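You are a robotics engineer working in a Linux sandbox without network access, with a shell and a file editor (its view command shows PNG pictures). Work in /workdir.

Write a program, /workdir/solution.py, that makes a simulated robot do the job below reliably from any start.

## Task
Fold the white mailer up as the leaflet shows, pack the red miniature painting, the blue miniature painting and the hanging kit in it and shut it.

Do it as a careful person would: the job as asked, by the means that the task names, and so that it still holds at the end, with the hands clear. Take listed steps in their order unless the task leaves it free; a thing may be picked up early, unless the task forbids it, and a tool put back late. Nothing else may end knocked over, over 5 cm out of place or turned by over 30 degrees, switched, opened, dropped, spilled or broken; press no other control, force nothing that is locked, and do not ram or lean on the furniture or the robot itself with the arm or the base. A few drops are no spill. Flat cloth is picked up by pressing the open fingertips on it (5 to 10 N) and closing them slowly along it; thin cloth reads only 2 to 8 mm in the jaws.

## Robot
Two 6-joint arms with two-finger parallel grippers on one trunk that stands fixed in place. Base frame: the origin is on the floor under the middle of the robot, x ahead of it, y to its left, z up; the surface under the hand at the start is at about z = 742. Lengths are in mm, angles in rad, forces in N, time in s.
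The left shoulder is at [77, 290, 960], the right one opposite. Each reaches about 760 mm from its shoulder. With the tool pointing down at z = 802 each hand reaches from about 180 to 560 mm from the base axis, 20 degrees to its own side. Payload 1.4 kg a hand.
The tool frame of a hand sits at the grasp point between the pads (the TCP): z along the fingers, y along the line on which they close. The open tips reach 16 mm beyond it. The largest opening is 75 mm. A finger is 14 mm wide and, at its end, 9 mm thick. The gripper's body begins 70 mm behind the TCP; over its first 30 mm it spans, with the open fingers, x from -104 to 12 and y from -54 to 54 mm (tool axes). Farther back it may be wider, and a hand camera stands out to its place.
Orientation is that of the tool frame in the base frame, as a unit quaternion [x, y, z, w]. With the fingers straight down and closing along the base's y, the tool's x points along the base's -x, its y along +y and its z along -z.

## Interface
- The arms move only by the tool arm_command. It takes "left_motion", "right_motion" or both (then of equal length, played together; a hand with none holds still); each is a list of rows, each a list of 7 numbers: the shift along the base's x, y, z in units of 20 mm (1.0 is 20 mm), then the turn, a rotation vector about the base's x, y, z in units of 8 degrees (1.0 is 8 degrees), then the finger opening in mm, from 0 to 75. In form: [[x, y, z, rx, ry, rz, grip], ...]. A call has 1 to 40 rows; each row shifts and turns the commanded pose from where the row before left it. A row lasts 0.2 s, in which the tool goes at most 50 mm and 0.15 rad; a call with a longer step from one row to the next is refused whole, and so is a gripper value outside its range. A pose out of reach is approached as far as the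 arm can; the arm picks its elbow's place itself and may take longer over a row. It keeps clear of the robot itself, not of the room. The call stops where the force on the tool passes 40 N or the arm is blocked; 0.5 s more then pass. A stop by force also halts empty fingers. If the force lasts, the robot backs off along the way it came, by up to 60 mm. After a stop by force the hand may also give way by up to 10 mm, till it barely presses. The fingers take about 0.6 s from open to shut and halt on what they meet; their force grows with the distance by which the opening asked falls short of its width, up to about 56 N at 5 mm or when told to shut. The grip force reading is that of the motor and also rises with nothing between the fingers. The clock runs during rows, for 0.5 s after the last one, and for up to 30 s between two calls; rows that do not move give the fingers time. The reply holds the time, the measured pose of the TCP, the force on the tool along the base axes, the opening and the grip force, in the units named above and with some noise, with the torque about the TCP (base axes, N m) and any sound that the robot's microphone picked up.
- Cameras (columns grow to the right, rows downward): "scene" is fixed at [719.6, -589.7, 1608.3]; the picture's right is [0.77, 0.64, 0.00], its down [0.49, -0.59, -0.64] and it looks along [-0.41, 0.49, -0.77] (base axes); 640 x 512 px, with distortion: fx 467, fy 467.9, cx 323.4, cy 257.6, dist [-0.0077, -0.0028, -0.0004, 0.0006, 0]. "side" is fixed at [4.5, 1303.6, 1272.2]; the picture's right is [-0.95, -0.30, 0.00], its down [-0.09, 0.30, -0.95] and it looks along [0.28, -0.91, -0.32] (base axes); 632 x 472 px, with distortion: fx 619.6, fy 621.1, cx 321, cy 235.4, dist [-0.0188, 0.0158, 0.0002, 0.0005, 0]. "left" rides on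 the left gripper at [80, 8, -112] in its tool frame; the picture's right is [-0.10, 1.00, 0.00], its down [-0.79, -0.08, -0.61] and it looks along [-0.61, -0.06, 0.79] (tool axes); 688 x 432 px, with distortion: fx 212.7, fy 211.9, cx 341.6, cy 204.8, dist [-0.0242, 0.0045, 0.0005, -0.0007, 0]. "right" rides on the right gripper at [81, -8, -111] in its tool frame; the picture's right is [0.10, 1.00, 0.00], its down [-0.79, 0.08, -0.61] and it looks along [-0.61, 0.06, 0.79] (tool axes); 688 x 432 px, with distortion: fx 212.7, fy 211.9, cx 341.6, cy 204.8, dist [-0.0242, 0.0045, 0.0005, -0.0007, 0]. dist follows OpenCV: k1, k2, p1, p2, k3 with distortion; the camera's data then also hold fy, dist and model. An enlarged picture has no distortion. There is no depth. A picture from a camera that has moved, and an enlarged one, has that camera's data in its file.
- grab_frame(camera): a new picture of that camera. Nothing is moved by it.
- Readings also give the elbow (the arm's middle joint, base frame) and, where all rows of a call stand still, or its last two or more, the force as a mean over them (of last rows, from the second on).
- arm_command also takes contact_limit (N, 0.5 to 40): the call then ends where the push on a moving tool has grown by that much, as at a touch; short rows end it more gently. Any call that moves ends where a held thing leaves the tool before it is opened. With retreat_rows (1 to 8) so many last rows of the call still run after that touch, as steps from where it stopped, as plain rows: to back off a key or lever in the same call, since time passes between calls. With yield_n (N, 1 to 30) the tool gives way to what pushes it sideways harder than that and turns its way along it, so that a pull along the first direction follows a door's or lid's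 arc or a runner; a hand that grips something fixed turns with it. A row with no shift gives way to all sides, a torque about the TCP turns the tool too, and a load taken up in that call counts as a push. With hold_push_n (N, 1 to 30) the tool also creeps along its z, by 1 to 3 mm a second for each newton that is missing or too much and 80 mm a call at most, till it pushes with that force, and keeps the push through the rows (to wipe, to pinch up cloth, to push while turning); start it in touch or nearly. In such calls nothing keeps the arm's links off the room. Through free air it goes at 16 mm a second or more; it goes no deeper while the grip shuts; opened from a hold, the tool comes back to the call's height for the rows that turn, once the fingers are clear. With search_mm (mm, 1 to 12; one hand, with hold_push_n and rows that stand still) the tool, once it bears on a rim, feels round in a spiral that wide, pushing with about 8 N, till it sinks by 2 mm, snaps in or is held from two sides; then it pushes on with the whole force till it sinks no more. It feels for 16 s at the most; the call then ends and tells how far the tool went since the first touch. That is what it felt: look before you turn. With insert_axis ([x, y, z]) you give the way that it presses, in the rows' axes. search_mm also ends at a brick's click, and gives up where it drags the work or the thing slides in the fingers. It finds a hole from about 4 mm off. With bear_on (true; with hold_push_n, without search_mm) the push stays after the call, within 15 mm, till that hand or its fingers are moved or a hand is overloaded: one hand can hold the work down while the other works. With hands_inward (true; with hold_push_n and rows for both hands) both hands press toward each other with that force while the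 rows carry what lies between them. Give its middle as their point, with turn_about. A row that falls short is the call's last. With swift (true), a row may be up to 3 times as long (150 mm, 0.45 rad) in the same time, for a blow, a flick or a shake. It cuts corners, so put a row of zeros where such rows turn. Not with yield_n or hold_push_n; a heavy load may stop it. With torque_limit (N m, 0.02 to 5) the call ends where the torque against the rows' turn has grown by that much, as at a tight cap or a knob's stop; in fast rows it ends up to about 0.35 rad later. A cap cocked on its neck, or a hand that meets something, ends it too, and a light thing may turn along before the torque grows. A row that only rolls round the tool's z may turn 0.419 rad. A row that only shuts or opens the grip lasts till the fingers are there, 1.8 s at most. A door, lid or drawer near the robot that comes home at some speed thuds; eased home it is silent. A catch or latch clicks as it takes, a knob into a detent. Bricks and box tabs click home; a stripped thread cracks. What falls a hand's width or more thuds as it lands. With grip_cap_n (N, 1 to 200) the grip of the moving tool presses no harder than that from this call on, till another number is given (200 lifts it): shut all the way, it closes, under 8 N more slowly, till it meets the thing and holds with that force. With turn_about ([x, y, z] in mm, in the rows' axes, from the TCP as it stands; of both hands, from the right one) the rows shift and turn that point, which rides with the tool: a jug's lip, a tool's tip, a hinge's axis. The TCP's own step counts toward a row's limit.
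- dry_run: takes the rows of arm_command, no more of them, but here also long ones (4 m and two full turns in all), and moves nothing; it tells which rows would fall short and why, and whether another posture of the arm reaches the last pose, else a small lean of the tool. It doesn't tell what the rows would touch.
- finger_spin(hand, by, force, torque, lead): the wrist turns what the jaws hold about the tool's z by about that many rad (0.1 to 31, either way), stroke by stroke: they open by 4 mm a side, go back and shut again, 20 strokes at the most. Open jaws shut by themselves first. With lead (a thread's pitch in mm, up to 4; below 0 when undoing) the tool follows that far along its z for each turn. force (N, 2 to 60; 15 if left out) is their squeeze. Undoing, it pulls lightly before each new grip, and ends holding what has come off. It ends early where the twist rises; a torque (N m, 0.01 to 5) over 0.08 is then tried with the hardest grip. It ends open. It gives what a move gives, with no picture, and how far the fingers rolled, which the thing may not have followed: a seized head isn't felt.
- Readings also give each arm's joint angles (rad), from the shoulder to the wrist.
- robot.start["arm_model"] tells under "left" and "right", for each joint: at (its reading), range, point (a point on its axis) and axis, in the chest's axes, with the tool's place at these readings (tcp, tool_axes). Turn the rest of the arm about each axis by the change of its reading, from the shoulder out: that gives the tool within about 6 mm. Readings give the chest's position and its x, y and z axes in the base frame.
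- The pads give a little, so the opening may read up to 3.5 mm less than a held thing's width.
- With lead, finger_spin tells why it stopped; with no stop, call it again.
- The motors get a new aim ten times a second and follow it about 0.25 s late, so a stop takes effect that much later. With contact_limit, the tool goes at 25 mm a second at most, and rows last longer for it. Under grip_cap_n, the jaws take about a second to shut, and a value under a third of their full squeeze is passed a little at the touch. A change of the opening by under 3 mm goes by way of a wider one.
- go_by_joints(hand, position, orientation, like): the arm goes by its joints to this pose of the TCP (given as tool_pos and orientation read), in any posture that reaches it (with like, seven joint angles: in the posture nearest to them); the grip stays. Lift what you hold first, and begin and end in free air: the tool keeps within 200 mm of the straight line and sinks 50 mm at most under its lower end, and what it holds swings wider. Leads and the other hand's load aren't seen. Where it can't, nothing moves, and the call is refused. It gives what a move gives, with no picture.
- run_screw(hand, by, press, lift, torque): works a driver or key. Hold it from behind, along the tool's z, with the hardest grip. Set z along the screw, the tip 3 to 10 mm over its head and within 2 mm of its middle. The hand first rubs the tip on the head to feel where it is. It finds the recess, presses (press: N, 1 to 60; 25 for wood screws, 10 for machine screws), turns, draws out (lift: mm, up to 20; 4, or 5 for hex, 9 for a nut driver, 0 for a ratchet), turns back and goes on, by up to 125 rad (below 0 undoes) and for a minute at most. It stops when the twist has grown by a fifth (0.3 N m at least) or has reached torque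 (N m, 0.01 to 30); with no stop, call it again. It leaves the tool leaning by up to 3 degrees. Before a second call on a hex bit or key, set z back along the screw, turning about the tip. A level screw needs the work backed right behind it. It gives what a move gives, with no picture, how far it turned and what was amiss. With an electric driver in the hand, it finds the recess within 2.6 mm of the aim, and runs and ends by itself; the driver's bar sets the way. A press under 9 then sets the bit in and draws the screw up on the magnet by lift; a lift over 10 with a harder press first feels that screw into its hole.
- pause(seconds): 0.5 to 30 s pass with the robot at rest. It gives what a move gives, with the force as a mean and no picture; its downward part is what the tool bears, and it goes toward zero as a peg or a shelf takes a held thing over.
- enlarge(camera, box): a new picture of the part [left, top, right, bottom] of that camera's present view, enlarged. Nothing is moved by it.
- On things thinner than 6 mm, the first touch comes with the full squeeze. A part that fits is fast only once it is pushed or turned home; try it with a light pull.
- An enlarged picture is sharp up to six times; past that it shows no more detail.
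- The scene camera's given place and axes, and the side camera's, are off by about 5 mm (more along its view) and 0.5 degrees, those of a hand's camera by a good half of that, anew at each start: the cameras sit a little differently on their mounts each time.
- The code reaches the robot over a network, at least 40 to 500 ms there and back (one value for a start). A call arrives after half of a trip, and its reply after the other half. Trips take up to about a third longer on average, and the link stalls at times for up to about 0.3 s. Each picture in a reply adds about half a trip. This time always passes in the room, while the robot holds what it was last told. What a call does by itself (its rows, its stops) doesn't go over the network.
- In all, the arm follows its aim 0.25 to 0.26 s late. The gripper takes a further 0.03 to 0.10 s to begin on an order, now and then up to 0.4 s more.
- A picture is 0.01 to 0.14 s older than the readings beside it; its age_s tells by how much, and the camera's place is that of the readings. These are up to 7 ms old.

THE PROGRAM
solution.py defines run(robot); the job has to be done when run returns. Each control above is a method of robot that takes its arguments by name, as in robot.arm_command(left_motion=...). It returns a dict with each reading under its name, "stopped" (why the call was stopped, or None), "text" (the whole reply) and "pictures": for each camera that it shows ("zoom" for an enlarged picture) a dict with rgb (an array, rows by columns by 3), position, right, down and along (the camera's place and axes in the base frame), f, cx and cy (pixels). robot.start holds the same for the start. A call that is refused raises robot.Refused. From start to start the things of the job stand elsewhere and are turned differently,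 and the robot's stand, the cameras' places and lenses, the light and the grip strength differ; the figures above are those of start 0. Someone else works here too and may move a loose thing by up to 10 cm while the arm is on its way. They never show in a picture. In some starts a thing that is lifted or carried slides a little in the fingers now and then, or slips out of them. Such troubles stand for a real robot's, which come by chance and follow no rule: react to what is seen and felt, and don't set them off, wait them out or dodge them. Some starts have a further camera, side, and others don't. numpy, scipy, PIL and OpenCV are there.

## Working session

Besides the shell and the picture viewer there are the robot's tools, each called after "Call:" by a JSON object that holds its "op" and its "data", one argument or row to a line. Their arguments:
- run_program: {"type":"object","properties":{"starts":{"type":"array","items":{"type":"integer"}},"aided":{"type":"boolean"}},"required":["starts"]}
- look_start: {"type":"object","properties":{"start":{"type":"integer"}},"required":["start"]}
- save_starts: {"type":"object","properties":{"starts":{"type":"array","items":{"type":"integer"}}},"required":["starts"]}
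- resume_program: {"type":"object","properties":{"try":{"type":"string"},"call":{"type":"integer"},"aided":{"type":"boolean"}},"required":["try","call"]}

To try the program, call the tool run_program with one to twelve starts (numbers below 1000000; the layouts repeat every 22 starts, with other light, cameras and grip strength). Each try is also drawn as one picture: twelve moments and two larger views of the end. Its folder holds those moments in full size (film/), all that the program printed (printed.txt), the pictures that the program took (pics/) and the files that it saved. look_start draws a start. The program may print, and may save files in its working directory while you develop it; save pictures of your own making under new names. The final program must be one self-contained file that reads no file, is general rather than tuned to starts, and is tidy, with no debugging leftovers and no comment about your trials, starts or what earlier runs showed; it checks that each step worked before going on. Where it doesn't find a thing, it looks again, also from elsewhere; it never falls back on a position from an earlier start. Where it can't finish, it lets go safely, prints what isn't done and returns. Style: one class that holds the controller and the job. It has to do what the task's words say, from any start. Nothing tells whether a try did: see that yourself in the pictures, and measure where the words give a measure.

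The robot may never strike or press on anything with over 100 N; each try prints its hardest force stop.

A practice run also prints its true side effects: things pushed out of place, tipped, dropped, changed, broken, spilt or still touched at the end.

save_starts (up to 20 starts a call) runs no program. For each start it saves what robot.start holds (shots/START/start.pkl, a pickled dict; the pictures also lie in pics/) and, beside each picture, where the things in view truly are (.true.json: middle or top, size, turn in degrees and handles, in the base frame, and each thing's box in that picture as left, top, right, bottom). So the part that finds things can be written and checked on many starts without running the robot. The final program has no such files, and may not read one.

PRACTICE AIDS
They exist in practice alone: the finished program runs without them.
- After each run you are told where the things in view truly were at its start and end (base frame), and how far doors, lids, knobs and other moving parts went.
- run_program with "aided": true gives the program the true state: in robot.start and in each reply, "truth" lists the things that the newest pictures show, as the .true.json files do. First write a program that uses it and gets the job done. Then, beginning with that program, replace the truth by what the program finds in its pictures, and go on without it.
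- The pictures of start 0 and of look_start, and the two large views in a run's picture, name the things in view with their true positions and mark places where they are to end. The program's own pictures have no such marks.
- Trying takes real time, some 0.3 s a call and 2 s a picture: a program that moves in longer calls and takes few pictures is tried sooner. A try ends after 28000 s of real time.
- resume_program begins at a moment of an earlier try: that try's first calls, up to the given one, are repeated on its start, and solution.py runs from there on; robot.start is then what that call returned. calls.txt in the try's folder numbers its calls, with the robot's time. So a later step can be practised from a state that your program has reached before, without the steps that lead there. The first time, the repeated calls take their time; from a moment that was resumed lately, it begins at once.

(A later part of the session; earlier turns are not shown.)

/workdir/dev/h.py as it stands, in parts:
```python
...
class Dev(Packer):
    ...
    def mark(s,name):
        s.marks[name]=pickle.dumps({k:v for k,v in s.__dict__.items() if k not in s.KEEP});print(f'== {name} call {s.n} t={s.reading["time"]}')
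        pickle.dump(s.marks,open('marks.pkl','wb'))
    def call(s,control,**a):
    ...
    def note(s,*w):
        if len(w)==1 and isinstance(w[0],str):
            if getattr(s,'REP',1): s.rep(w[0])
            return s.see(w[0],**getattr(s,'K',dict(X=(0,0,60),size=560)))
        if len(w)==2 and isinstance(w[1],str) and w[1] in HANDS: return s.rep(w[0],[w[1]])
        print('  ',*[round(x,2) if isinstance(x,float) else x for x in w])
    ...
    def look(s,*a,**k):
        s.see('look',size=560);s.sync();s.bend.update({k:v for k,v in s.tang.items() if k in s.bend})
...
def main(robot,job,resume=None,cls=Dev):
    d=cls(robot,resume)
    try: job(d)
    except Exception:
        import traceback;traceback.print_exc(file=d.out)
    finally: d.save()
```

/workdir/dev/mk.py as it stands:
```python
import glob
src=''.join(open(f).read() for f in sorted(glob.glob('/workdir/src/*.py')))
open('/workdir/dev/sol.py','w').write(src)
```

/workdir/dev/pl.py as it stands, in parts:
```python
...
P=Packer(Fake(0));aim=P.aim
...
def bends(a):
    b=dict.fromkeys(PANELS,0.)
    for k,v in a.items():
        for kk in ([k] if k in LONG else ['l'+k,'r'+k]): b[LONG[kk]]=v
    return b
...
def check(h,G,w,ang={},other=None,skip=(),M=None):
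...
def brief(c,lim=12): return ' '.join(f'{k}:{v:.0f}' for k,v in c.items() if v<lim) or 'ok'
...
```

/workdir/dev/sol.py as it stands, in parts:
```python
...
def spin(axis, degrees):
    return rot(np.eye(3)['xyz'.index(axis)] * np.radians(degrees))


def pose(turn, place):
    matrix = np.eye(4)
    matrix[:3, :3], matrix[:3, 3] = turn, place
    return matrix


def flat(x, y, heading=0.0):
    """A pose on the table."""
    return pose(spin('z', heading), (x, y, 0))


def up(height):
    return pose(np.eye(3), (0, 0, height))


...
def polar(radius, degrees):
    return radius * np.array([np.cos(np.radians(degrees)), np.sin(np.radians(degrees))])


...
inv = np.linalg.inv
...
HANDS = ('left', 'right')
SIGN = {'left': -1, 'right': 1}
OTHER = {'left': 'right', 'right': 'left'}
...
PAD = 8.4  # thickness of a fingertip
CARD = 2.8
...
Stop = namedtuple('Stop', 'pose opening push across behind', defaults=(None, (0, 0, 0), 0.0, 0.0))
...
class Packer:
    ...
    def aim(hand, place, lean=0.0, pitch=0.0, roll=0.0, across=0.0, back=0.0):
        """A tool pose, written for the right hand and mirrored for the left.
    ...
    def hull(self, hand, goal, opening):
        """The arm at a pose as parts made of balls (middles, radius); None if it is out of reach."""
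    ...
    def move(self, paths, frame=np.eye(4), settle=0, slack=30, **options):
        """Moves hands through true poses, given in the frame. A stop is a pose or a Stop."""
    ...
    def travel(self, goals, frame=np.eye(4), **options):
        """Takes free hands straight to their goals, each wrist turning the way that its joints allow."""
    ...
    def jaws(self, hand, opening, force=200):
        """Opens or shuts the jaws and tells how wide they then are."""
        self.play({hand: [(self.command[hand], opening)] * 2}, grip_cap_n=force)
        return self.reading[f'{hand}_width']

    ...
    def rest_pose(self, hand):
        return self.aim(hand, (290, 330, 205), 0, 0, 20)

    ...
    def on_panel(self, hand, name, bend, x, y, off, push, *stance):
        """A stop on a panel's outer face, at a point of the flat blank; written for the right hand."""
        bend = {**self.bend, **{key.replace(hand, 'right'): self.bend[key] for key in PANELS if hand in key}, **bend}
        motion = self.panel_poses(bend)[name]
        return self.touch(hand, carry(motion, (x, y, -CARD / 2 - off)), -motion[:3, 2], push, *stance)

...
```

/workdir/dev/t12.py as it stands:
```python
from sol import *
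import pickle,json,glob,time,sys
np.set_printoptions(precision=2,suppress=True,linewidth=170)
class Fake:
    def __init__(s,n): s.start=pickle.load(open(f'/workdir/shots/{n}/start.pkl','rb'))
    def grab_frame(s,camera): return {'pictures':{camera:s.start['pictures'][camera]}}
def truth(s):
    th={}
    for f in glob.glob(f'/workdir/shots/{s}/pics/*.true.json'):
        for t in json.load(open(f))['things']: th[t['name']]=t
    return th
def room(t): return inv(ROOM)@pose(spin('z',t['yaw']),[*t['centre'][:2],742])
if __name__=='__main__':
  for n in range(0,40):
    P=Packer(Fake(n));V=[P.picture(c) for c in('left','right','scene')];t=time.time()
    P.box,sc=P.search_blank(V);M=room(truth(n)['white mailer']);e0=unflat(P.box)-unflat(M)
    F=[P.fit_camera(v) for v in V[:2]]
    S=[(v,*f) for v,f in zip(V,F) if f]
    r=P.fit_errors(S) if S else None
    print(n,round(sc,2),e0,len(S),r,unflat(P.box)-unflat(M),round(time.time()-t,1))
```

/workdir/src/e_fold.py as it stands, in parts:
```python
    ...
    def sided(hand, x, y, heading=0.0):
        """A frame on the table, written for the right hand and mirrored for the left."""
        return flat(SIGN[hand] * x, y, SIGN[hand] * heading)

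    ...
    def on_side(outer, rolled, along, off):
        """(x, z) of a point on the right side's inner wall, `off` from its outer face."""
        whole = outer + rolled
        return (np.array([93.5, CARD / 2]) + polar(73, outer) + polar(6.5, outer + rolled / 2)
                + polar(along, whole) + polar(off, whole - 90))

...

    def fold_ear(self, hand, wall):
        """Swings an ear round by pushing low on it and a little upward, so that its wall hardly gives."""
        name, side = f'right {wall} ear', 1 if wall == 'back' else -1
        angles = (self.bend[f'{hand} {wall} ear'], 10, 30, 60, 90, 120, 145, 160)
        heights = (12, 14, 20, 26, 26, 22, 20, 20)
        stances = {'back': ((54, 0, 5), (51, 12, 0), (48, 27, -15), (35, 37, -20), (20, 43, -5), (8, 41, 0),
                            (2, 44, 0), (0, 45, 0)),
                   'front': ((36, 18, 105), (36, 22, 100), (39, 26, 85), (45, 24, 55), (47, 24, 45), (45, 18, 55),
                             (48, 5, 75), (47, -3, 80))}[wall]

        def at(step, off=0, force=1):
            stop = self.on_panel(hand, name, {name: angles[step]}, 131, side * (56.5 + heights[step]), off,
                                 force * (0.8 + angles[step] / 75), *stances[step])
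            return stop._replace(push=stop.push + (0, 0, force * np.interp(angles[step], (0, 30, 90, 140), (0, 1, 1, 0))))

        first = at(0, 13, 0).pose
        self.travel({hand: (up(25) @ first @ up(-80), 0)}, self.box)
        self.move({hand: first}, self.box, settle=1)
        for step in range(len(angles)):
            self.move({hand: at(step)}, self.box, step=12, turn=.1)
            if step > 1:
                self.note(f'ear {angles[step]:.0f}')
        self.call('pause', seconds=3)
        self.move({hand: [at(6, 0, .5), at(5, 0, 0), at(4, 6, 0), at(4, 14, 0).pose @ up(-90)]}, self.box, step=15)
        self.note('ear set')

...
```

Call:
{"op": "resume_program", "data": {
  "try": "067_start16",
  "call": 265,
  "aided": true
}}

```text
start 16: the program ran to its end; ended at 555 s after 23 calls; force stops 0; side effects: art mailer front is still touched; picture: runs/068_start16/film.png
truly, at the start (base frame, mm): white mailer middle [402.0, -49.0, 743.0], turned -135.0 degrees; red miniature painting middle [449.0, 318.0, 750.0], turned -33.0 degrees; white mailer inside top [405.0, -52.0, 745.0], turned -135.0 degrees; blue miniature painting middle [315.0, 251.0, 750.0], turned 2.0 degrees; hanging kit middle [384.0, -348.0, 750.0], turned 81.0 degrees; white mailer right outer wall middle [310.0, -140.0, 743.0], turned to -0.0 degrees (shut 90.0, open 0.0); white mailer right wall top middle [281.0, -168.0, 743.0], turned to 0.0 degrees (shut 90.0, open 0.0); white mailer right front ear middle [256.0, -64.0, 743.0], turned to -0.0 degrees (shut 90.0, open 0.0); white mailer right inner wall middle [253.0, -195.0, 743.0], turned to 0.0 degrees (shut 90.0, open 0.0); white mailer right back ear middle [384.0, -195.0, 743.0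], turned to 0.0 degrees (shut 90.0, open 0.0); white mailer left front ear middle [420.0, 97.0, 743.0], turned to -0.0 degrees (shut 90.0, open 0.0); white mailer front wall middle [337.0, 17.0, 743.0], turned to 0.0 degrees (shut 90.0, open 0.0); white mailer back wall middle [468.0, -115.0, 743.0], turned to -0.0 degrees (shut 90.0, open 0.0); white mailer left wall top middle [523.0, 70.0, 743.0], turned to 0.0 degrees (shut 90.0, open 0.0); white mailer right lid wing middle [453.0, -256.0, 743.0], turned to 0.0 degrees (shut 90.0, open 0.0); white mailer left outer wall middle [495.0, 42.0, 743.0], turned to -0.0 degrees (shut 90.0, open 0.0)
truly, at the end (base frame, mm): white mailer middle [409.0, -25.0, 744.0], turned -91.0 degrees; red miniature painting middle [360.0, 397.0, 750.0], turned -20.0 degrees; white mailer inside top [413.0, -25.0, 745.0], turned -91.0 degrees; blue miniature painting middle [478.0, 397.0, 750.0], turned -20.0 degrees; hanging kit middle [351.0, -540.0, 750.0], turned 19.0 degrees; white mailer right wall top middle [407.0, -115.0, 818.0], turned to 73.6 degrees (shut 90.0, open 0.0); white mailer left front ear middle [347.0, 92.0, 778.0], turned to -6.6 degrees (shut 90.0, open 0.0); white mailer front wall middle [347.0, -23.0, 779.0], turned to 82.3 degrees (shut 90.0, open 0.0); white mailer right front ear middle [371.0, -114.0, 782.0], turned to 89.8 degrees (shut 90.0, open 0.0); white mailer right inner wall middle [407.0, -111.0, 783.0], turned to 105.6 degrees (shut 90.0, open 0.0); white mailer right outer wall middle [407.0, -118.0, 780.0], turned to 89.8 degrees (shut 90.0, open 0.0); white mailer right lid wing middle [470.0, -135.0, 871.0], turned to 1.4 degrees (shut 90.0, open 0.0); white mailer right back ear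 middle [440.0, -115.0, 780.0], turned to 89.5 degrees (shut 90.0, open 0.0); white mailer left outer wall middle [411.0, 105.0, 744.0], turned to 0.3 degrees (shut 90.0, open 0.0); white mailer lid middle [472.0, -26.0, 871.0], turned to 1.0 degrees (shut 90.0, open 0.0); white mailer left wall top middle [412.0, 145.0, 744.0], turned to 1.0 degrees (shut 90.0, open 0.0)
truly, parts that move: white mailer right outer wall turns from 90 (shut) to 0 (open) degrees: -0 at the start, -0 to 90.5 on the way, 89.8 at the end; white mailer right wall top turns from 90 (shut) to 0 (open) degrees: 0 at the start, 0 to 84.8 on the way, 73.6 at the end; white mailer right front ear turns from 90 (shut) to 0 (open) degrees: -0 at the start, -0 to 95.6 on the way, 89.8 at the end; white mailer right inner wall turns from 90 (shut) to 0 (open) degrees: 0 at the start, 0 to 111.1 on the way, 105.6 at the end; white mailer right back ear turns from 90 (shut) to 0 (open) degrees: 0 at the start, 0 to 95.8 on the way, 89.5 at the end; white mailer left front ear turns from 90 (shut) to 0 (open) degrees: -0 at the start, -7.5 to -0 on the way, -6.6 at the end; white mailer front wall turns from 90 (shut) to 0 (open) degrees: 0 at the start, 0 to 84.6 on the way, 82.3 at the end; white mailer back wall turns from 90 (shut) to 0 (open) degrees: -0 at the start, -0 to 88.9 on the way, 86.3 at the end
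```

```bash
cd /workdir; ./w r all 8 230
```

```text
/workdir/runs/068_start16
resumed rolled 265 [np.float64(0.2), np.float64(0.6)]
[527] down r:[87.7 30.5 27.5] l1 p48 F[-0.2 -0.3 2.3] w22.1
 #0 down ro=89 rt=79 rfe=89 ri=88 rbe=90 lfe=-7 F=82 B=87 rw=1 L=1 | dM [ 1.1 -3. -0. ] 
[529] 30 r:[92.1 30.8 27.6] l-0 p49 F[ 1.8 -2.5 3.4] w8.7
 #1 30 ro=90 rt=69 rfe=90 ri=111 rbe=90 lfe=-7 F=82 B=87 rw=1 L=1 | dM [ 1.1 -3. -0. ] 
32.8
[531] 10 r:[92. 30.8 27.6] l-0 p49 F[ 1.2 -2.5 4. ] w8.7
 #2 10 ro=90 rt=69 rfe=90 ri=111 rbe=90 lfe=-7 F=82 B=87 rw=1 L=1 | dM [ 1.1 -3. -0. ] 
33.2
[535] push 8 r:[91.9 30.1 25.5] l0 p49 F[ 2.1 -5.5 20.7] w8.7
 #3 push 8 ro=90 rt=69 rfe=90 ri=111 rbe=90 lfe=-7 F=82 B=87 rw=1 L=1 | dM [ 1.1 -3. -0. ] 
[539] push 16 r:[92.6 28.6 23.1] l-0 p48 F[ 4.2 -6.3 25.3] w8.7
 #4 push 16 ro=90 rt=69 rfe=90 ri=111 rbe=90 lfe=-7 F=82 B=87 rw=1 L=1 | dM [ 1. -2. -0.] 
[542] push 24 r:[94.2 25.6 17.8] l-0 p48 F[ 2.9 -7. 29.3] w8.7
 #5 push 24 ro=90 rt=70 rfe=90 ri=110 rbe=90 lfe=-7 F=82 B=87 rw=1 L=1 | dM [ 1. -2. -0.] 
[545] push 30 r:[95.3 23.2 15.5] l-0 p47 F[ 3.7 -7. 34.8] w8.7
 #6 push 30 ro=90 rt=71 rfe=90 ri=109 rbe=90 lfe=-7 F=82 B=87 rw=1 L=1 | dM [ 1. -2. -0.] 
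[547] 9 r:[95.2 17.1 4.5] l-0 p45 F[ 0.5 -0.6 30.6] w10.0
 #7 9 ro=90 rt=69 rfe=91 ri=110 rbe=91 lfe=-7 F=82 B=86 lt=1 rw=1 | dM [ 1. -2. -0.] 
17.6
 !! 282 stopped in row 5 (right hand): the held thing left the tool; the commanded pose is now the measured one []
[550] off r:[90.8 31.5 20.4] l0 p48 F[ 1.3 -0.9 -1.4] w9.5
 #8 off ro=90 rt=74 rfe=90 ri=106 rbe=90 lfe=-7 F=82 B=86 lt=1 rw=1 | dM [ 0. 0. -0.] 
[552] open 50 r:[90.3 29.7 19.1] l1 p47 F[0.6 0.1 1.2] w49.3
 #9 open 50 ro=90 rt=74 rfe=90 ri=106 rbe=90 lfe=-7 F=82 B=86 lt=1 rw=1 | dM [ 0. 0. -0.] 
[555] done r:[ 96.6 -15. 97. ] l-0 p44 F[ 0.5 1.1 -2.4] w49.3
 #10 done ro=90 rt=74 rfe=90 ri=106 rbe=90 lfe=-7 F=82 lt=1 rw=1 L=1 | dM [ 0. 0. -0.] 
```

```bash
cd /workdir; tail -2 runs/068_start16/calls.txt | cut -c1-150; cat > solution.py <<'E'
import sys; sys.path.insert(0,'/workdir/dev')
from h import *
def run(robot): main(robot,job,('067_start16','rolled'))
def job(d):
    d.K=dict(X=(90,0,50),size=260);d.cams=['scene'];hand='right'
    d.adrift|={hand}
    A=lambda z,y=-5,x=90,p=10:d.aim(hand,(x,y,z),0,p)
    d.travel({hand:(A(110),0)},d.box,grip_cap_n=200)
    d.move({hand:A(84)},d.box,settle=1);d.note('over')
    for f in (3,10,18,26,33):
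        d.move({hand:Stop(A(76),None,(0,0,-f))},d.box,step=8);d.note(f'push {f}')
    d.call('pause',seconds=10);d.note('10 s')
    d.move({hand:[A(76),A(110)]},d.box,step=12);d.note('off')
    d.call('pause',seconds=20);d.note('20 s');d.mark('rs')
E
cd dev; python3 mk.py; python3 dry.py
```

```text
287 554.7 s arm_command
288 555.0 s enlarge
dry ok, seconds 14
```

Call:
{"op": "resume_program", "data": {
  "try": "068_start16",
  "call": 288,
  "aided": true
}}

```text
start 16: the program ran to its end; ended at 611 s after 21 calls; force stops 0; side effects: art mailer front is still touched; art mailer flap is still touched; picture: runs/069_start16/film.png
truly, at the start (base frame, mm): white mailer middle [402.0, -49.0, 743.0], turned -135.0 degrees; red miniature painting middle [449.0, 318.0, 750.0], turned -33.0 degrees; white mailer inside top [405.0, -52.0, 745.0], turned -135.0 degrees; blue miniature painting middle [315.0, 251.0, 750.0], turned 2.0 degrees; hanging kit middle [384.0, -348.0, 750.0], turned 81.0 degrees; white mailer right outer wall middle [310.0, -140.0, 743.0], turned to -0.0 degrees (shut 90.0, open 0.0); white mailer right wall top middle [281.0, -168.0, 743.0], turned to 0.0 degrees (shut 90.0, open 0.0); white mailer right front ear middle [256.0, -64.0, 743.0], turned to -0.0 degrees (shut 90.0, open 0.0); white mailer right inner wall middle [253.0, -195.0, 743.0], turned to 0.0 degrees (shut 90.0, open 0.0); white mailer right back ear middle [384.0, -195.0, 743.0], turned to 0.0 degrees (shut 90.0, open 0.0); white mailer left front ear middle [420.0, 97.0, 743.0], turned to -0.0 degrees (shut 90.0, open 0.0); white mailer front wall middle [337.0, 17.0, 743.0], turned to 0.0 degrees (shut 90.0, open 0.0); white mailer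 back wall middle [468.0, -115.0, 743.0], turned to -0.0 degrees (shut 90.0, open 0.0); white mailer left wall top middle [523.0, 70.0, 743.0], turned to 0.0 degrees (shut 90.0, open 0.0); white mailer right lid wing middle [453.0, -256.0, 743.0], turned to 0.0 degrees (shut 90.0, open 0.0); white mailer left outer wall middle [495.0, 42.0, 743.0], turned to -0.0 degrees (shut 90.0, open 0.0)
truly, at the end (base frame, mm): white mailer middle [405.0, -27.0, 744.0], turned -92.0 degrees; red miniature painting middle [360.0, 397.0, 750.0], turned -20.0 degrees; white mailer inside top [409.0, -27.0, 745.0], turned -92.0 degrees; blue miniature painting middle [478.0, 397.0, 750.0], turned -20.0 degrees; hanging kit middle [351.0, -540.0, 750.0], turned 19.0 degrees; white mailer right wall top middle [402.0, -117.0, 817.0], turned to 82.7 degrees (shut 90.0, open 0.0); white mailer left front ear middle [344.0, 90.0, 778.0], turned to -6.5 degrees (shut 90.0, open 0.0); white mailer front wall middle [344.0, -25.0, 779.0], turned to 82.9 degrees (shut 90.0, open 0.0); white mailer right lid wing middle [475.0, -138.0, 871.0], turned to -0.1 degrees (shut 90.0, open 0.0); white mailer right inner wall middle [403.0, -113.0, 782.0], turned to 96.7 degrees (shut 90.0, open 0.0); white mailer right outer wall middle [402.0, -120.0, 781.0], turned to 89.7 degrees (shut 90.0, open 0.0); white mailer right front ear middle [367.0, -116.0, 782.0], turned to 89.9 degrees (shut 90.0, open 0.0); white mailer right back ear middle [438.0, -118.0, 782.0], turned to 89.9 degrees (shut 90.0, open 0.0); white mailer left outer wall middle [409.0, 103.0, 744.0], turned to 0.3 degrees (shut 90.0, open 0.0); white mailer lid middle [478.0, -29.0, 871.0], turned to -1.9 degrees (shut 90.0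, open 0.0); white mailer left wall top middle [410.0, 143.0, 744.0], turned to 1.0 degrees (shut 90.0, open 0.0)
truly, parts that move: white mailer right outer wall turns from 90 (shut) to 0 (open) degrees: -0 at the start, -0 to 90.3 on the way, 89.7 at the end; white mailer right wall top turns from 90 (shut) to 0 (open) degrees: 0 at the start, 0 to 82.8 on the way, 82.7 at the end; white mailer right front ear turns from 90 (shut) to 0 (open) degrees: -0 at the start, -0 to 90.2 on the way, 89.9 at the end; white mailer right inner wall turns from 90 (shut) to 0 (open) degrees: 0 at the start, 0 to 111.1 on the way, 96.7 at the end; white mailer right back ear turns from 90 (shut) to 0 (open) degrees: 0 at the start, 0 to 90.1 on the way, 89.9 at the end; white mailer left front ear turns from 90 (shut) to 0 (open) degrees: -0 at the start, -6.7 to -0 on the way, -6.5 at the end; white mailer front wall turns from 90 (shut) to 0 (open) degrees: 0 at the start, 0 to 83.1 on the way, 82.9 at the end; white mailer back wall turns from 90 (shut) to 0 (open) degrees: -0 at the start, -0 to 86.8 on the way, 83 at the end
```

```bash
cd /workdir; ./w r 0,5,8 3 560
```

```text
/workdir/runs/069_start16
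resumed rolled 265 [np.float64(0.4), np.float64(74.5)]
[564] over r:[90. -6.2 83.6] l-0 p10 F[0.2 0. 0.9] w0.1
 #0 over ro=90 rt=79 rfe=90 ri=100 rbe=90 lfe=-7 F=82 B=83 L=-3 | dM [ 2.1 -4. -1. ] 
[566] push 3 r:[89.7 -8.7 77. ] l-0 p9 F[ 3.8 -5. 4.2] w0.1
 #1 push 3 ro=90 rt=79 rfe=90 ri=100 rbe=90 lfe=-7 F=82 B=83 L=-4 | dM [ 2.1 -4. -1. ] 
[568] push 10 r:[91.4 -8. 76.3] l-0 p10 F[-2.9 1.3 9.3] w0.1
 #2 push 10 ro=90 rt=79 rfe=90 ri=100 rbe=90 lfe=-7 F=82 B=83 L=-3 | dM [ 2.1 -4. -1. ] 
[570] push 18 r:[90.5 -8.9 75.1] l-0 p9 F[-0.2 0.3 18. ] w0.1
 #3 push 18 ro=90 rt=79 rfe=90 ri=100 rbe=90 lfe=-7 F=83 B=83 L=-3 | dM [ 2.1 -4. -1. ] 
[572] push 26 r:[ 92.2 -10.5 73.2] l-0 p9 F[-0.8 0.2 24.9] w0.1
 #4 push 26 ro=90 rt=80 rfe=90 ri=99 rbe=90 lfe=-7 F=83 B=83 L=-3 | dM [ 2.1 -4. -1. ] 
[574] push 33 r:[ 92.9 -12.5 68.8] l-1 p8 F[ 0. -0.5 27.2] w0.1
 #5 push 33 ro=90 rt=81 rfe=90 ri=98 rbe=90 lfe=-7 F=83 B=83 L=-4 | dM [ 2.1 -4. -1. ] 
[585] 10 s r:[ 92.8 -12.5 68.7] l-1 p8 F[-0.5 -0.6 29.2] w0.1
 #6 10 s ro=90 rt=83 rfe=90 ri=97 rbe=90 lfe=-7 F=83 B=83 L=-4 | dM [ 2.1 -4. -1. ] 
[589] off r:[ 89.9 -5.2 111.2] l0 p10 F[ 0.1 -2.5 -1.3] w0.1
 #7 off ro=90 rt=83 rfe=90 ri=97 rbe=90 lfe=-7 F=83 lt=1 L=-2 | dM [ 2.1 -4. -1. ] 
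[610] 20 s r:[ 89.7 -5.1 111.7] l0 p10 F[ 0.3 -0.1 -0.6] w0.1
 #8 20 s ro=90 rt=83 rfe=90 ri=97 rbe=90 lfe=-6 F=83 lt=1 L=-2 | dM [ 2.1 -4. -1. ] 
== rs call 286 t=610.1
```

View /tmp/v.png

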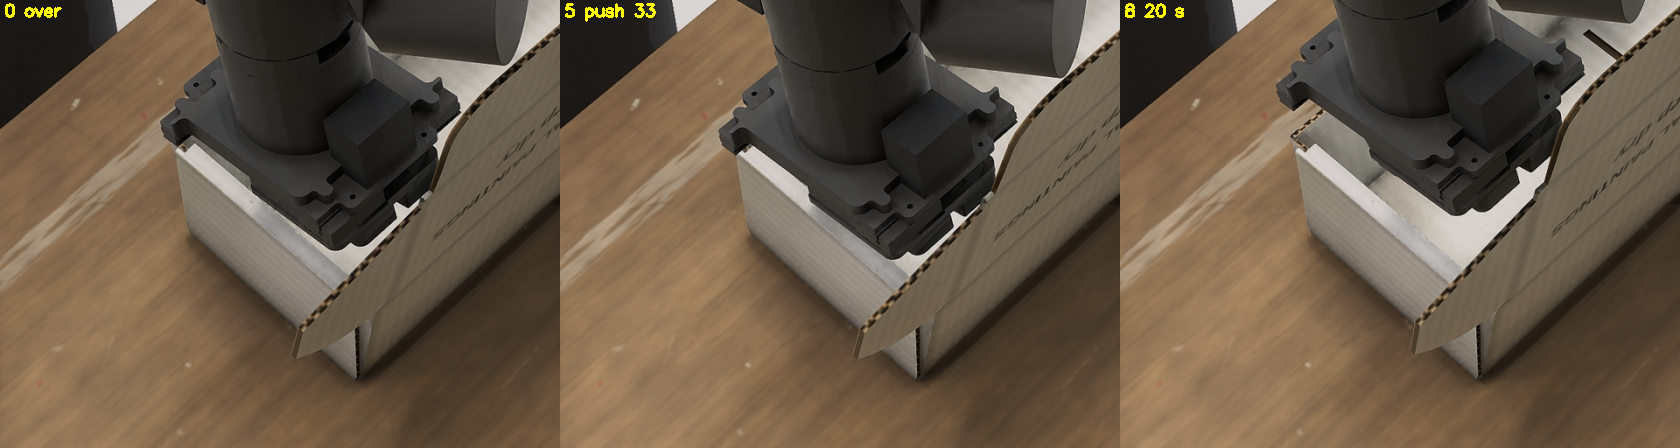

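```bash
cd /workdir; cat > dev/t26.py <<'E'
from pl import *
# back ear stances against a pinch holder
angles = (-14, 10, 30, 60, 90, 120, 145, 160)
heights = (12, 14, 20, 26, 26, 22, 20, 20)
st=((54, 0, 5), (51, 12, 0), (48, 27, -15), (35, 37, -20), (20, 43, -5), (8, 41, 0),(2, 44, 0), (0, 45, 0))
P.box=flat(0,395);P.bend=bends(dict(F=89,B=82))
def grip(hand,x,z,lean): return pose(spin('x', 1), (0, -56.5, 1.4))@aim(hand,(x,0,z),lean,0,90)
for hand in HANDS:
  for x,z,lean in ((55,45,35),(48,45,35),(50,55,45),(70,45,50),(45,50,42)):
    g=grip(OTHER[hand],x,z,lean);o=[]
    O=P.hull(OTHER[hand],P.box@g,3)
    for a,h,s in zip(angles,heights,st):
        G=P.on_panel(hand,'right back ear',{'right back ear':a},131,56.5+h,0,0,*s).pose
        o.append(round(P.gap(P.hull(hand,P.box@G,0),O)))
    k=OTHER[hand][0]
    print(hand,x,z,lean,o,brief(check(OTHER[hand],g,3,{'F':89,'B':89,k+'o':90,k+'t':90,k+'i':90,k+'fe':90,k+'be':90},M=P.box,skip=('F',))),'|',brief(check(OTHER[hand],g,40,{'F':89,'B':89,k+'o':90,k+'t':90,k+'i':90,k+'fe':90,k+'be':90},M=P.box,skip=('F',))))
E
cd dev; python3 t26.py
```

```text
left 55 45 35 [213, 199, 176, 136, 95, 57, 40, 29] rfe/fin:7 ro/fin:8 rt/fin:3 ri/fin:3 | rfe/fin:7 ro/fin:8 rt/fin:3 ri/fin:3
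left 48 45 35 [207, 193, 169, 130, 88, 51, 34, 23] rt/fin:9 ri/fin:9 | rt/fin:9 ri/fin:9
left 50 55 45 [211, 206, 193, 154, 113, 75, 52, 41] rfe/fin:10 ro/fin:11 rt/fin:6 ri/fin:6 | rfe/fin:10 ro/fin:11 rt/fin:6 ri/fin:6
left 70 45 50 [226, 222, 211, 177, 138, 101, 80, 73] rfe/fin:-1 ro/fin:-1 rt/fin:-1 ri/fin:-1 | rfe/fin:-1 ro/fin:-1 rt/fin:-1 ri/fin:-1
left 45 50 42 [206, 200, 181, 142, 100, 63, 44, 32] rt/fin:9 ri/fin:9 | rt/fin:9 ri/fin:9
right 55 45 35 [213, 199, 176, 136, 95, 57, 36, 25] lfe/fin:7 lo/fin:8 lt/fin:3 li/fin:3 | lfe/fin:7 lo/fin:8 lt/fin:3 li/fin:3
right 48 45 35 [207, 193, 169, 130, 88, 51, 31, 20] lt/fin:9 li/fin:9 | lt/fin:9 li/fin:9
right 50 55 45 [211, 206, 193, 154, 113, 75, 47, 36] lfe/fin:10 lo/fin:11 lt/fin:6 li/fin:6 | lfe/fin:10 lo/fin:11 lt/fin:6 li/fin:6
right 70 45 50 [226, 222, 211, 177, 138, 101, 79, 69] lfe/fin:-1 lo/fin:-1 lt/fin:-1 li/fin:-1 | lfe/fin:-1 lo/fin:-1 lt/fin:-1 li/fin:-1
right 45 50 42 [206, 200, 181, 142, 100, 63, 38, 27] lt/fin:9 li/fin:9 | lt/fin:9 li/fin:9
```

```bash
cd /workdir; python3 - <<'E'
s=open('src/e_fold.py').read()
a=s.index("    def fold_ear")
s=s[:a]+'''    def on_wall(self, hand, angle):
        """The pose for holding the front wall, leaning at this angle, near the hand's own end of it."""
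        return self.box @ pose(spin('x', 90 - angle), (0, -56.5, CARD / 2)) @ self.aim(hand, (50, 0, 50), 42, 0, 90)

    def grab_front(self, hand):
        """Takes hold of the front wall, stands it upright and presses the mailer to the table by it."""
        goal = self.on_wall(hand, self.bend['front'])
        self.travel({hand: (up(60) @ goal, 60)})
        self.move({hand: goal}, settle=2)
        self.jaws(hand, 0)
        self.move({hand: [Stop(self.on_wall(hand, angle), None, (0, 0, -8)) for angle in (self.bend['front'], 90)]}, step=8)
        self.bend['front'] = 90

    def let_go(self, hand):
        goal = self.on_wall(hand, 90)
        self.move({hand: [goal, (goal, 50), (goal, 50), (goal, 50), up(70) @ goal]})

    def fold_back_ear(self, hand):
        """Swings the ear round by pushing low on it and a little upward, so that its wall hardly gives."""
        steps = ((self.bend[f'{hand} back ear'], 12, 54, 0, 5), (10, 14, 51, 12, 0), (30, 20, 48, 27, -15),
                 (60, 26, 35, 37, -20), (90, 26, 22, 43, -5), (120, 22, 14, 42, 0), (145, 20, 13, 44, 0), (160, 20, 13, 45, 0))

        def at(step, off=0, force=1):
            angle, height, *stance = steps[step]
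            stop = self.on_panel(hand, 'right back ear', {'right back ear': angle}, 131, 56.5 + height, off,
                                 force * (0.8 + angle / 75), *stance)
            return stop._replace(push=stop.push + (0, 0, force * np.interp(angle, (0, 30, 90, 140), (0, 1, 1, 0))))

        first = at(0, 13, 0).pose
        self.travel({hand: (up(25) @ first @ up(-80), 0)}, self.box)
        self.move({hand: first}, self.box, settle=1)
        self.move({hand: [at(step) for step in range(len(steps))]}, self.box, step=12, turn=.1)
        self.note('back ear over')
        self.call('pause', seconds=3)
        self.move({hand: [at(6, 0, .5), at(5, 0, 0), at(4, 6, 0), at(4, 14, 0).pose @ up(-90)]}, self.box, step=15)
        self.note('back ear set')

    def fold_front_ear(self, hand):
        """Swings the ear round with the far finger of the open jaws, then squeezes it against its wall."""
        def at(angle, force, off=0, height=35):
            x, y = (90, -56.5) + polar(40, angle) + polar(CARD / 2 + off, angle - 90)
            push = polar(force, angle + 90)
            across = 37.5 + PAD * (1 + np.cos(np.radians(angle))) / 2
            goal = self.aim(hand, (x, y, height), 45, 0, 90, across, -6 * np.sin(np.radians(angle)))
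            return Stop(goal, 75, (SIGN[hand] * push[0], push[1], 0), across)

        start = self.bend[f'{hand} front ear']
        self.travel({hand: at(start, 0, 18, 110)}, self.box)
        self.move({hand: at(start, 0, 18)}, self.box, settle=1)
        self.move({hand: [at(*stop) for stop in ((start, 0), (35, 1.4), (70, 2.2), (100, 2.6), (130, 3))]}, self.box, step=12)
        self.move({hand: [(self.aim(hand, (x, -55, 35), 45, 0, 90), opening)
                          for x, opening in ((58, 60), (55, 40), (55, 20))]}, self.box, step=8)
        self.jaws(hand, 0, 15)
        self.note('front ear over')
        self.move({hand: [(self.aim(hand, (55, -55, z), 45, 0, 90), 75) for z in (35, 35, 35, 35, 110)]
                   + [self.aim(hand, (200, -30, 120), 45, 0, 45)]}, self.box, grip_cap_n=200)
        self.note('front ear set')

    def nudge_back(self, hand):
        """Draws the back wall upright by its lid's wing."""
        def at(angle, off=0, push=0, x=122):
            return self.on_panel(hand, 'right wing', {'back': angle}, x, 196, off, push, 50, 8, 0)

        start = self.bend['back']
        self.travel({hand: at(start, 25, 0, 185)}, self.box)
        self.move({hand: [at(start, 25), at(start), at(85, 0, .5), at(94, 0, .7)]}, self.box, step=15)
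        self.move({hand: [at(80)]}, self.box, step=5)
        self.move({hand: [at(80, 5), at(80, 5, 0, 190)]}, self.box, step=20)
        self.note('nudged')

    def roll_side(self, hand):
        """Scoops the side strip up while the other hand tips the mailer, and rolls it over the ears."""
        def on(outer, rolled, along, lean, opening=0, force=0, drag=0):
            across, whole = -opening / 2 - np.interp(rolled, (70, 110), (PAD, 0)), outer + rolled
            (x, z), push = self.on_side(outer, rolled, along, CARD / 2), polar(force, whole + 90) + polar(drag, whole)
            return Stop(self.aim(hand, (x, -8, z), lean, 22, 0, across), opening, (SIGN[hand] * push[0], 0, push[1]), across)

        edge, grip = self.box @ self.sided(hand, -93.5, 0), self.on_wall(OTHER[hand], 90)
        self.travel({hand: on(18, 0, 110, 50)}, self.box)
        self.move({OTHER[hand]: [grip, up(1) @ edge @ pose(spin('y', -10 * SIGN[hand]), (0, 0, 0)) @ inv(edge) @ grip]},
                  turn=.06)
        self.move({hand: [on(7, 0, 95, 55), on(9, 0, 42, 55)]}, self.box, step=20)
        self.move({OTHER[hand]: [grip, Stop(grip, None, (0, 0, -8))]}, turn=.06, step=10)
        self.note('down')
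        self.move({hand: [on(*stop) for stop in ((22, 0, 40, 52, 0, 1.8), (38, 0, 36, 45, 0, 1, -.5), (58, 0, 30, 35, 20, 1.4, -1),
                                                 (76, 0, 26, 28, 45, 1.8, -1), (88, 0, 24, 22, 55, 2))]}, self.box, step=12, turn=.08)
        self.note('up')
        for stop in ((90, 15, 24, 22, 55, 7, -3), (90, 32, 24, 20, 55, 12, -4), (90, 55, 26, 12, 55, 9), (90, 80, 28, 4, 55, 8, 2),
                     (90, 110, 30, 0, 55, 10, 3), (90, 135, 33, 0, 52, 8, 3), (90, 157, 36, 0, 38, 5, 2)):
            self.move({hand: on(*stop)}, self.box, step=10, turn=.08)
            self.note(f'side {stop[1]}')

    def lock_side(self, hand):
        """Squeezes the rolled wall until its tabs are over their slots, then strokes them down into them."""
        def at(z):
            return self.aim(hand, (90.5, -8, z), 0, 22)

        self.move({hand: [(at(38), 28), (at(38), 18)]}, self.box, step=5)
        width = self.jaws(hand, 0)
        self.note('squeezed')
        self.jaws(hand, width - 0.2)
        self.note('eased', self.reading[f'{hand}_width'], self.reading[f'{hand}_finger_force'])
        self.move({hand: [at(36), Stop(at(22), None, (0, 0, -10))]}, self.box, step=4)
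        self.note('stroked')
        self.move({hand: [(at(22), width + 3.5), at(22), at(22), (at(22), 40), at(22), at(22)]}, self.box, step=8)
        self.note('opened')
        self.note('felt', self.jaws(hand, 0, 6))
        self.move({hand: [(at(22), 40), at(22), at(22), at(100)]}, self.box, grip_cap_n=200)
        self.note('locked')

    def seat_side(self, hand):
        goal = self.aim(hand, (90, -12, 77), 0, 25)
        self.move({hand: [(up(20) @ goal, 0)] * 4 + [goal]}, self.box, step=10)
        self.move({hand: Stop(goal, None, (0, 0, -28))}, self.box, step=10)
        self.call('pause', seconds=4)
        self.move({hand: [goal, up(25) @ goal]}, self.box, step=15)
        self.note('seated')

    def fold_end(self, hand):
        """Folds the ears and the double wall at one end, while the other hand holds the front wall."""
        self.grab_front(OTHER[hand])
        self.note('grabbed')
        self.fold_back_ear(hand)
        self.fold_front_ear(hand)
        if hand == 'right':
            self.bend['back'] = 70
            self.nudge_back(hand)
        self.mark(f'{hand} ears')
        self.roll_side(hand)
        self.mark(f'{hand} rolled')
        self.lock_side(hand)
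        self.seat_side(hand)
        self.let_go(OTHER[hand])
        self.travel({hand: (self.rest_pose(hand), 75) for hand in HANDS})
'''
open('src/e_fold.py','w').write(s)
E
cat > solution.py <<'E'
import sys; sys.path.insert(0,'/workdir/dev')
from h import *
def run(robot): main(robot,job,('047_start16','std'))
def job(d):
    d.K=dict(X=(60,0,60),size=380);d.cams=['scene']
    d.look();d.fold_end('right');d.look();d.mark('right end')
    d.K=dict(X=(-60,0,60),size=380)
    d.fold_end('left');d.look();d.mark('left end')
E
cd dev; python3 mk.py; python3 dry.py
```

```text
  DRY ['fold_end:982', 'fold_back_ear:889', 'travel:370'] {'left leaflet': (-14, '8/8')}
  DRY ['job:8', 'fold_end:982', 'fold_back_ear:890'] {'left leaflet': (-20, '4/4')}
  DRY ['job:8', 'fold_end:982', 'fold_back_ear:890'] {'left leaflet': (-21, '1/1')}
  DRY ['job:8', 'fold_end:982', 'fold_back_ear:891'] {'left leaflet': (-14, '1/23')}
dry ok, seconds 196
```

Call:
{"op": "resume_program", "data": {
  "try": "047_start16",
  "call": 182,
  "aided": true
}}

```text
start 16: the program ran to its end; ended at 640 s after 136 calls; force stops 0; side effects: none; picture: runs/070_start16/film.png
truly, at the start (base frame, mm): white mailer middle [402.0, -49.0, 743.0], turned -135.0 degrees; red miniature painting middle [449.0, 318.0, 750.0], turned -33.0 degrees; white mailer inside top [405.0, -52.0, 745.0], turned -135.0 degrees; blue miniature painting middle [315.0, 251.0, 750.0], turned 2.0 degrees; hanging kit middle [384.0, -348.0, 750.0], turned 81.0 degrees; white mailer right outer wall middle [310.0, -140.0, 743.0], turned to -0.0 degrees (shut 90.0, open 0.0); white mailer right wall top middle [281.0, -168.0, 743.0], turned to 0.0 degrees (shut 90.0, open 0.0); white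 mailer right front ear middle [256.0, -64.0, 743.0], turned to -0.0 degrees (shut 90.0, open 0.0); white mailer right inner wall middle [253.0, -195.0, 743.0], turned to 0.0 degrees (shut 90.0, open 0.0); white mailer right back ear middle [384.0, -195.0, 743.0], turned to 0.0 degrees (shut 90.0, open 0.0); white mailer left front ear middle [420.0, 97.0, 743.0], turned to -0.0 degrees (shut 90.0, open 0.0); white mailer front wall middle [337.0, 17.0, 743.0], turned to 0.0 degrees (shut 90.0, open 0.0); white mailer back wall middle [468.0, -115.0, 743.0], turned to -0.0 degrees (shut 90.0, open 0.0); white mailer left wall top middle [523.0, 70.0, 743.0], turned to 0.0 degrees (shut 90.0, open 0.0); white mailer right lid wing middle [453.0, -256.0, 743.0], turned to 0.0 degrees (shut 90.0, open 0.0); white mailer left outer wall middle [495.0, 42.0, 743.0], turned to -0.0 degrees (shut 90.0, open 0.0)
truly, at the end (base frame, mm): white mailer middle [417.0, -30.0, 743.0], turned -87.0 degrees; red miniature painting middle [360.0, 397.0, 750.0], turned -20.0 degrees; white mailer inside top [421.0, -29.0, 745.0], turned -87.0 degrees; blue miniature painting middle [478.0, 397.0, 750.0], turned -20.0 degrees; hanging kit middle [351.0, -540.0, 750.0], turned 19.0 degrees; white mailer right inner wall middle [424.0, -151.0, 821.0], turned to 41.4 degrees (shut 90.0, open 0.0); white mailer right wall top middle [425.0, -178.0, 794.0], turned to 56.3 degrees (shut 90.0, open 0.0); white mailer left wall top middle [408.0, 121.0, 793.0], turned to 31.8 degrees (shut 90.0, open 0.0); white mailer left inner wall middle [410.0, 95.0, 820.0], turned to 67.6 degrees (shut 90.0, open 0.0); white mailer right front ear middle [389.0, -121.0, 780.0], turned to 89.8 degrees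 (shut 90.0, open 0.0); white mailer right outer wall middle [424.0, -151.0, 767.0], turned to 39.9 degrees (shut 90.0, open 0.0); white mailer right lid wing middle [514.0, -133.0, 866.0], turned to 1.2 degrees (shut 90.0, open 0.0); white mailer left lid wing middle [502.0, 85.0, 866.0], turned to 0.3 degrees (shut 90.0, open 0.0); white mailer right back ear middle [464.0, -116.0, 784.0], turned to 92.2 degrees (shut 90.0, open 0.0); white mailer left outer wall middle [410.0, 92.0, 767.0], turned to 39.6 degrees (shut 90.0, open 0.0); white mailer left front ear middle [378.0, 57.0, 780.0], turned to 92.8 degrees (shut 90.0, open 0.0)
truly, parts that move: white mailer right outer wall turns from 90 (shut) to 0 (open) degrees: -0 at the start, -0 to 90.5 on the way, 39.9 at the end; white mailer right wall top turns from 90 (shut) to 0 (open) degrees: 0 at the start, 0 to 98.5 on the way, 56.3 at the end; white mailer right front ear turns from 90 (shut) to 0 (open) degrees: -0 at the start, -17.6 to 172 on the way, 89.8 at the end; white mailer right inner wall turns from 90 (shut) to 0 (open) degrees: 0 at the start, -0.1 to 73.5 on the way, 41.4 at the end; white mailer right back ear turns from 90 (shut) to 0 (open) degrees: 0 at the start, -29.5 to 166.3 on the way, 92.2 at the end; white mailer left front ear turns from 90 (shut) to 0 (open) degrees: -0 at the start, -17.6 to 172 on the way, 92.8 at the end; white mailer front wall turns from 90 (shut) to 0 (open) degrees: 0 at the start, 0 to 144.4 on the way, 86.6 at the end; white mailer back wall turns from 90 (shut) to 0 (open) degrees: -0 at the start, -0 to 148.6 on the way, 72.7 at the end
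```

```bash
cd /workdir; ./w n all 9 210
```

```text
/workdir/runs/070_start16
resumed std 182 [np.float64(0.2), np.float64(0.5)]
 #0 look rfe=-6 rbe=-14 lfe=-6 | dM [ 5. -0.9 -0. ] 
 #1 grabbed rfe=-6 lfe=-6 F=90 B=80 lbe=-14 | dM [-0. 1. -0.] 
 #2 back ear over rfe=-6 rbe=166 lfe=-6 F=90 B=69 | dM [-0. 1. -0.] 
 #3 back ear set rfe=-6 rbe=96 lfe=-6 F=90 B=69 lbe=-14 | dM [-0. 1. -0.] 
 #4 front ear over rfe=172 rbe=96 lfe=-6 F=90 B=69 lbe=-14 | dM [-1. 1. -0.] 
 #5 front ear set rfe=96 lfe=-6 F=90 B=70 lbe=-14 | dM [-0. 0. -0.] 
 #6 nudged rfe=96 lfe=-6 F=90 B=89 rw=2 L=2 lbe=-14 | dM [-0. 0. -0.] 
== right ears call 215 t=459.2
 #7 down ro=12 rt=6 rfe=95 ri=6 lfe=-6 F=90 B=86 lt=1 lbe=-14 | dM [-1. 2. -0.] 
 #8 up ro=88 rt=5 rfe=95 ri=4 rbe=96 lfe=-6 F=90 B=86 rw=2 lbe=-14 | dM [-1. 2. -0.] 
 #9 side 15 ro=90 rt=15 rfe=95 ri=12 rbe=96 lfe=-6 F=90 B=86 rw=2 lbe=-14 | dM [-1. 2. -0.] 
 #10 side 32 ro=90 rt=38 rfe=95 ri=13 rbe=96 lfe=-6 F=91 B=86 rw=2 lbe=-14 | dM [-1. 2. -0.] tilt1
 #11 side 55 ro=90 rt=56 rfe=95 ri=12 rbe=96 lfe=-6 F=91 B=86 rw=2 L=1 | dM [-1. 2. -0.] 
 #12 side 80 ro=90 rt=78 rfe=95 ri=10 rbe=96 lfe=-6 F=91 B=86 rw=2 L=1 | dM [-1. 2. -0.] 
 #13 side 110 ro=90 rt=98 rfe=95 ri=40 rbe=94 lfe=-6 F=90 B=87 rw=2 lbe=-14 | dM [-1. 2. -0.] 
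 #14 side 135 ro=90 rt=98 rfe=93 ri=62 rbe=92 lfe=-6 F=90 B=87 rw=2 lbe=-14 | dM [-1. 2. -0.] 
 #15 side 157 ro=89 rt=98 rfe=90 ri=65 rbe=90 lfe=-6 F=90 B=86 rw=2 lbe=-14 | dM [-0. 1. -0.] 
== right rolled call 236 t=485.3
 #16 squeezed ro=90 rt=91 rfe=90 ri=73 rbe=90 lfe=-6 F=90 B=86 rw=1 lbe=-14 | dM [ 1. 2. -0.] 
 eased 18.2 40.8
 #17 stroked ro=90 rt=92 rfe=90 ri=73 rbe=90 lfe=-6 F=90 B=86 rw=1 lbe=-14 | dM [ 1. 2. -0.] 
 #18 opened ro=89 rt=91 rfe=90 ri=66 rbe=90 lfe=-6 F=90 B=86 rw=1 lbe=-14 | dM [ 1. 2. -0.] 
 felt 23.5
 #19 locked ro=51 rt=57 rfe=89 ri=42 rbe=89 lfe=-6 F=90 B=86 rw=1 L=1 | dM [ 1. 2. -0.] 
 #20 seated ro=43 rt=59 rfe=90 ri=43 rbe=92 lfe=-6 F=90 B=87 rw=1 L=1 | dM [ 1. 2. -0.] 
 #21 look ro=44 rt=57 rfe=90 ri=42 rbe=92 lfe=-6 lt=1 rw=1 | dM [ 1. 1. -0.] 
== right end call 255 t=524.5
 #22 grabbed ro=33 rt=59 rfe=90 ri=43 rbe=92 lfe=-6 F=90 B=86 rw=1 L=1 | dM [ 1. 0. -1.] 
 #23 back ear over ro=33 rt=58 rfe=90 ri=43 rbe=92 lfe=-6 F=90 B=71 lbe=168 | dM [ 1. 0. -0.] 
 #24 back ear set ro=33 rt=58 rfe=90 ri=43 rbe=92 lfe=-6 F=90 lt=1 lbe=98 | dM [ 1. 0. -1.] 
 #25 front ear over ro=33 rt=58 rfe=90 ri=43 rbe=92 lfe=172 F=90 B=71 lt=1 lbe=98 | dM [ 2. 1. -1.] 
 #26 front ear set ro=33 rt=58 rfe=90 ri=43 rbe=92 lfe=94 F=90 B=71 lt=1 | dM [ 1. 0. -0.] 
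== left ears call 278 t=572.4
 #27 down ro=34 rt=57 rfe=90 ri=42 rbe=92 lfe=94 F=90 B=71 lt=6 lo=11 li=6 | dM [ 3. 0.1 -1. ] 
 #28 up ro=34 rt=57 rfe=90 ri=42 rbe=92 lfe=94 F=90 lt=6 lo=88 li=5 lbe=98 | dM [ 3. 0.1 -1. ] 
 #29 side 15 ro=34 rfe=90 ri=42 rbe=92 lfe=94 F=90 lt=14 lo=90 li=11 lbe=98 | dM [ 3. 0.1 -1. ] 
 #30 side 32 ro=34 rt=57 rfe=90 ri=42 rbe=92 lfe=94 F=90 lt=37 lo=90 li=13 lbe=98 | dM [ 3. 0.1 -1. ] 
 #31 side 55 ro=34 rt=57 rfe=90 ri=42 rbe=92 lfe=94 F=90 lt=55 lo=90 li=12 lbe=98 | dM [ 3. 0.1 -1. ] 
 #32 side 80 ro=34 rt=57 rfe=90 ri=42 rbe=92 lfe=94 F=90 lt=64 lo=90 li=21 lbe=99 | dM [ 3. 0.1 -1. ] 
 #33 side 110 ro=34 rt=57 rfe=90 ri=42 rbe=92 lfe=94 F=90 lt=51 lo=89 li=83 lbe=91 | dM [ 3. 0.1 -1. ] 
 #34 side 135 ro=34 rt=57 rfe=90 ri=42 rbe=92 lfe=94 F=90 lt=46 lo=89 li=97 lbe=89 | dM [ 3. 0.1 -1. ] 
 #35 side 157 ro=34 rt=57 rfe=90 ri=42 rbe=92 lfe=94 F=90 lt=43 lo=89 li=102 lbe=89 | dM [ 1. 0. -1.] 
== left rolled call 299 t=599.5
 #36 squeezed ro=34 rt=57 rfe=90 ri=42 rbe=92 lfe=93 F=89 lt=40 lo=90 li=116 lbe=89 | dM [-0. 1. -1.] 
 eased 23.3 26.5
 #37 stroked ro=34 rt=57 rfe=90 ri=42 rbe=92 lfe=93 F=89 lt=38 lo=90 li=113 lbe=89 | dM [ 1. 1. -1.] 
 #38 opened ro=34 rfe=90 ri=42 rbe=92 lfe=93 F=89 B=73 lt=38 lo=89 li=108 lbe=89 | dM [ 1. 1. -1.] 
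 felt 37.3
 #39 locked ro=34 rt=56 rfe=90 ri=42 rbe=92 lfe=93 F=89 lt=33 lo=51 li=68 lbe=88 | dM [-0. 1. -1.] 
 #40 seated ro=34 rt=56 rfe=90 ri=42 rbe=92 lfe=93 F=89 lt=33 lo=41 li=68 lbe=94 | dM [-0. 1. -0.] 
 #41 look ro=40 rt=56 rfe=90 ri=41 rbe=92 lfe=93 lt=32 rw=1 lo=40 li=68 | dM [3.8 9.1 4. ] 
== left end call 318 t=639.1
```

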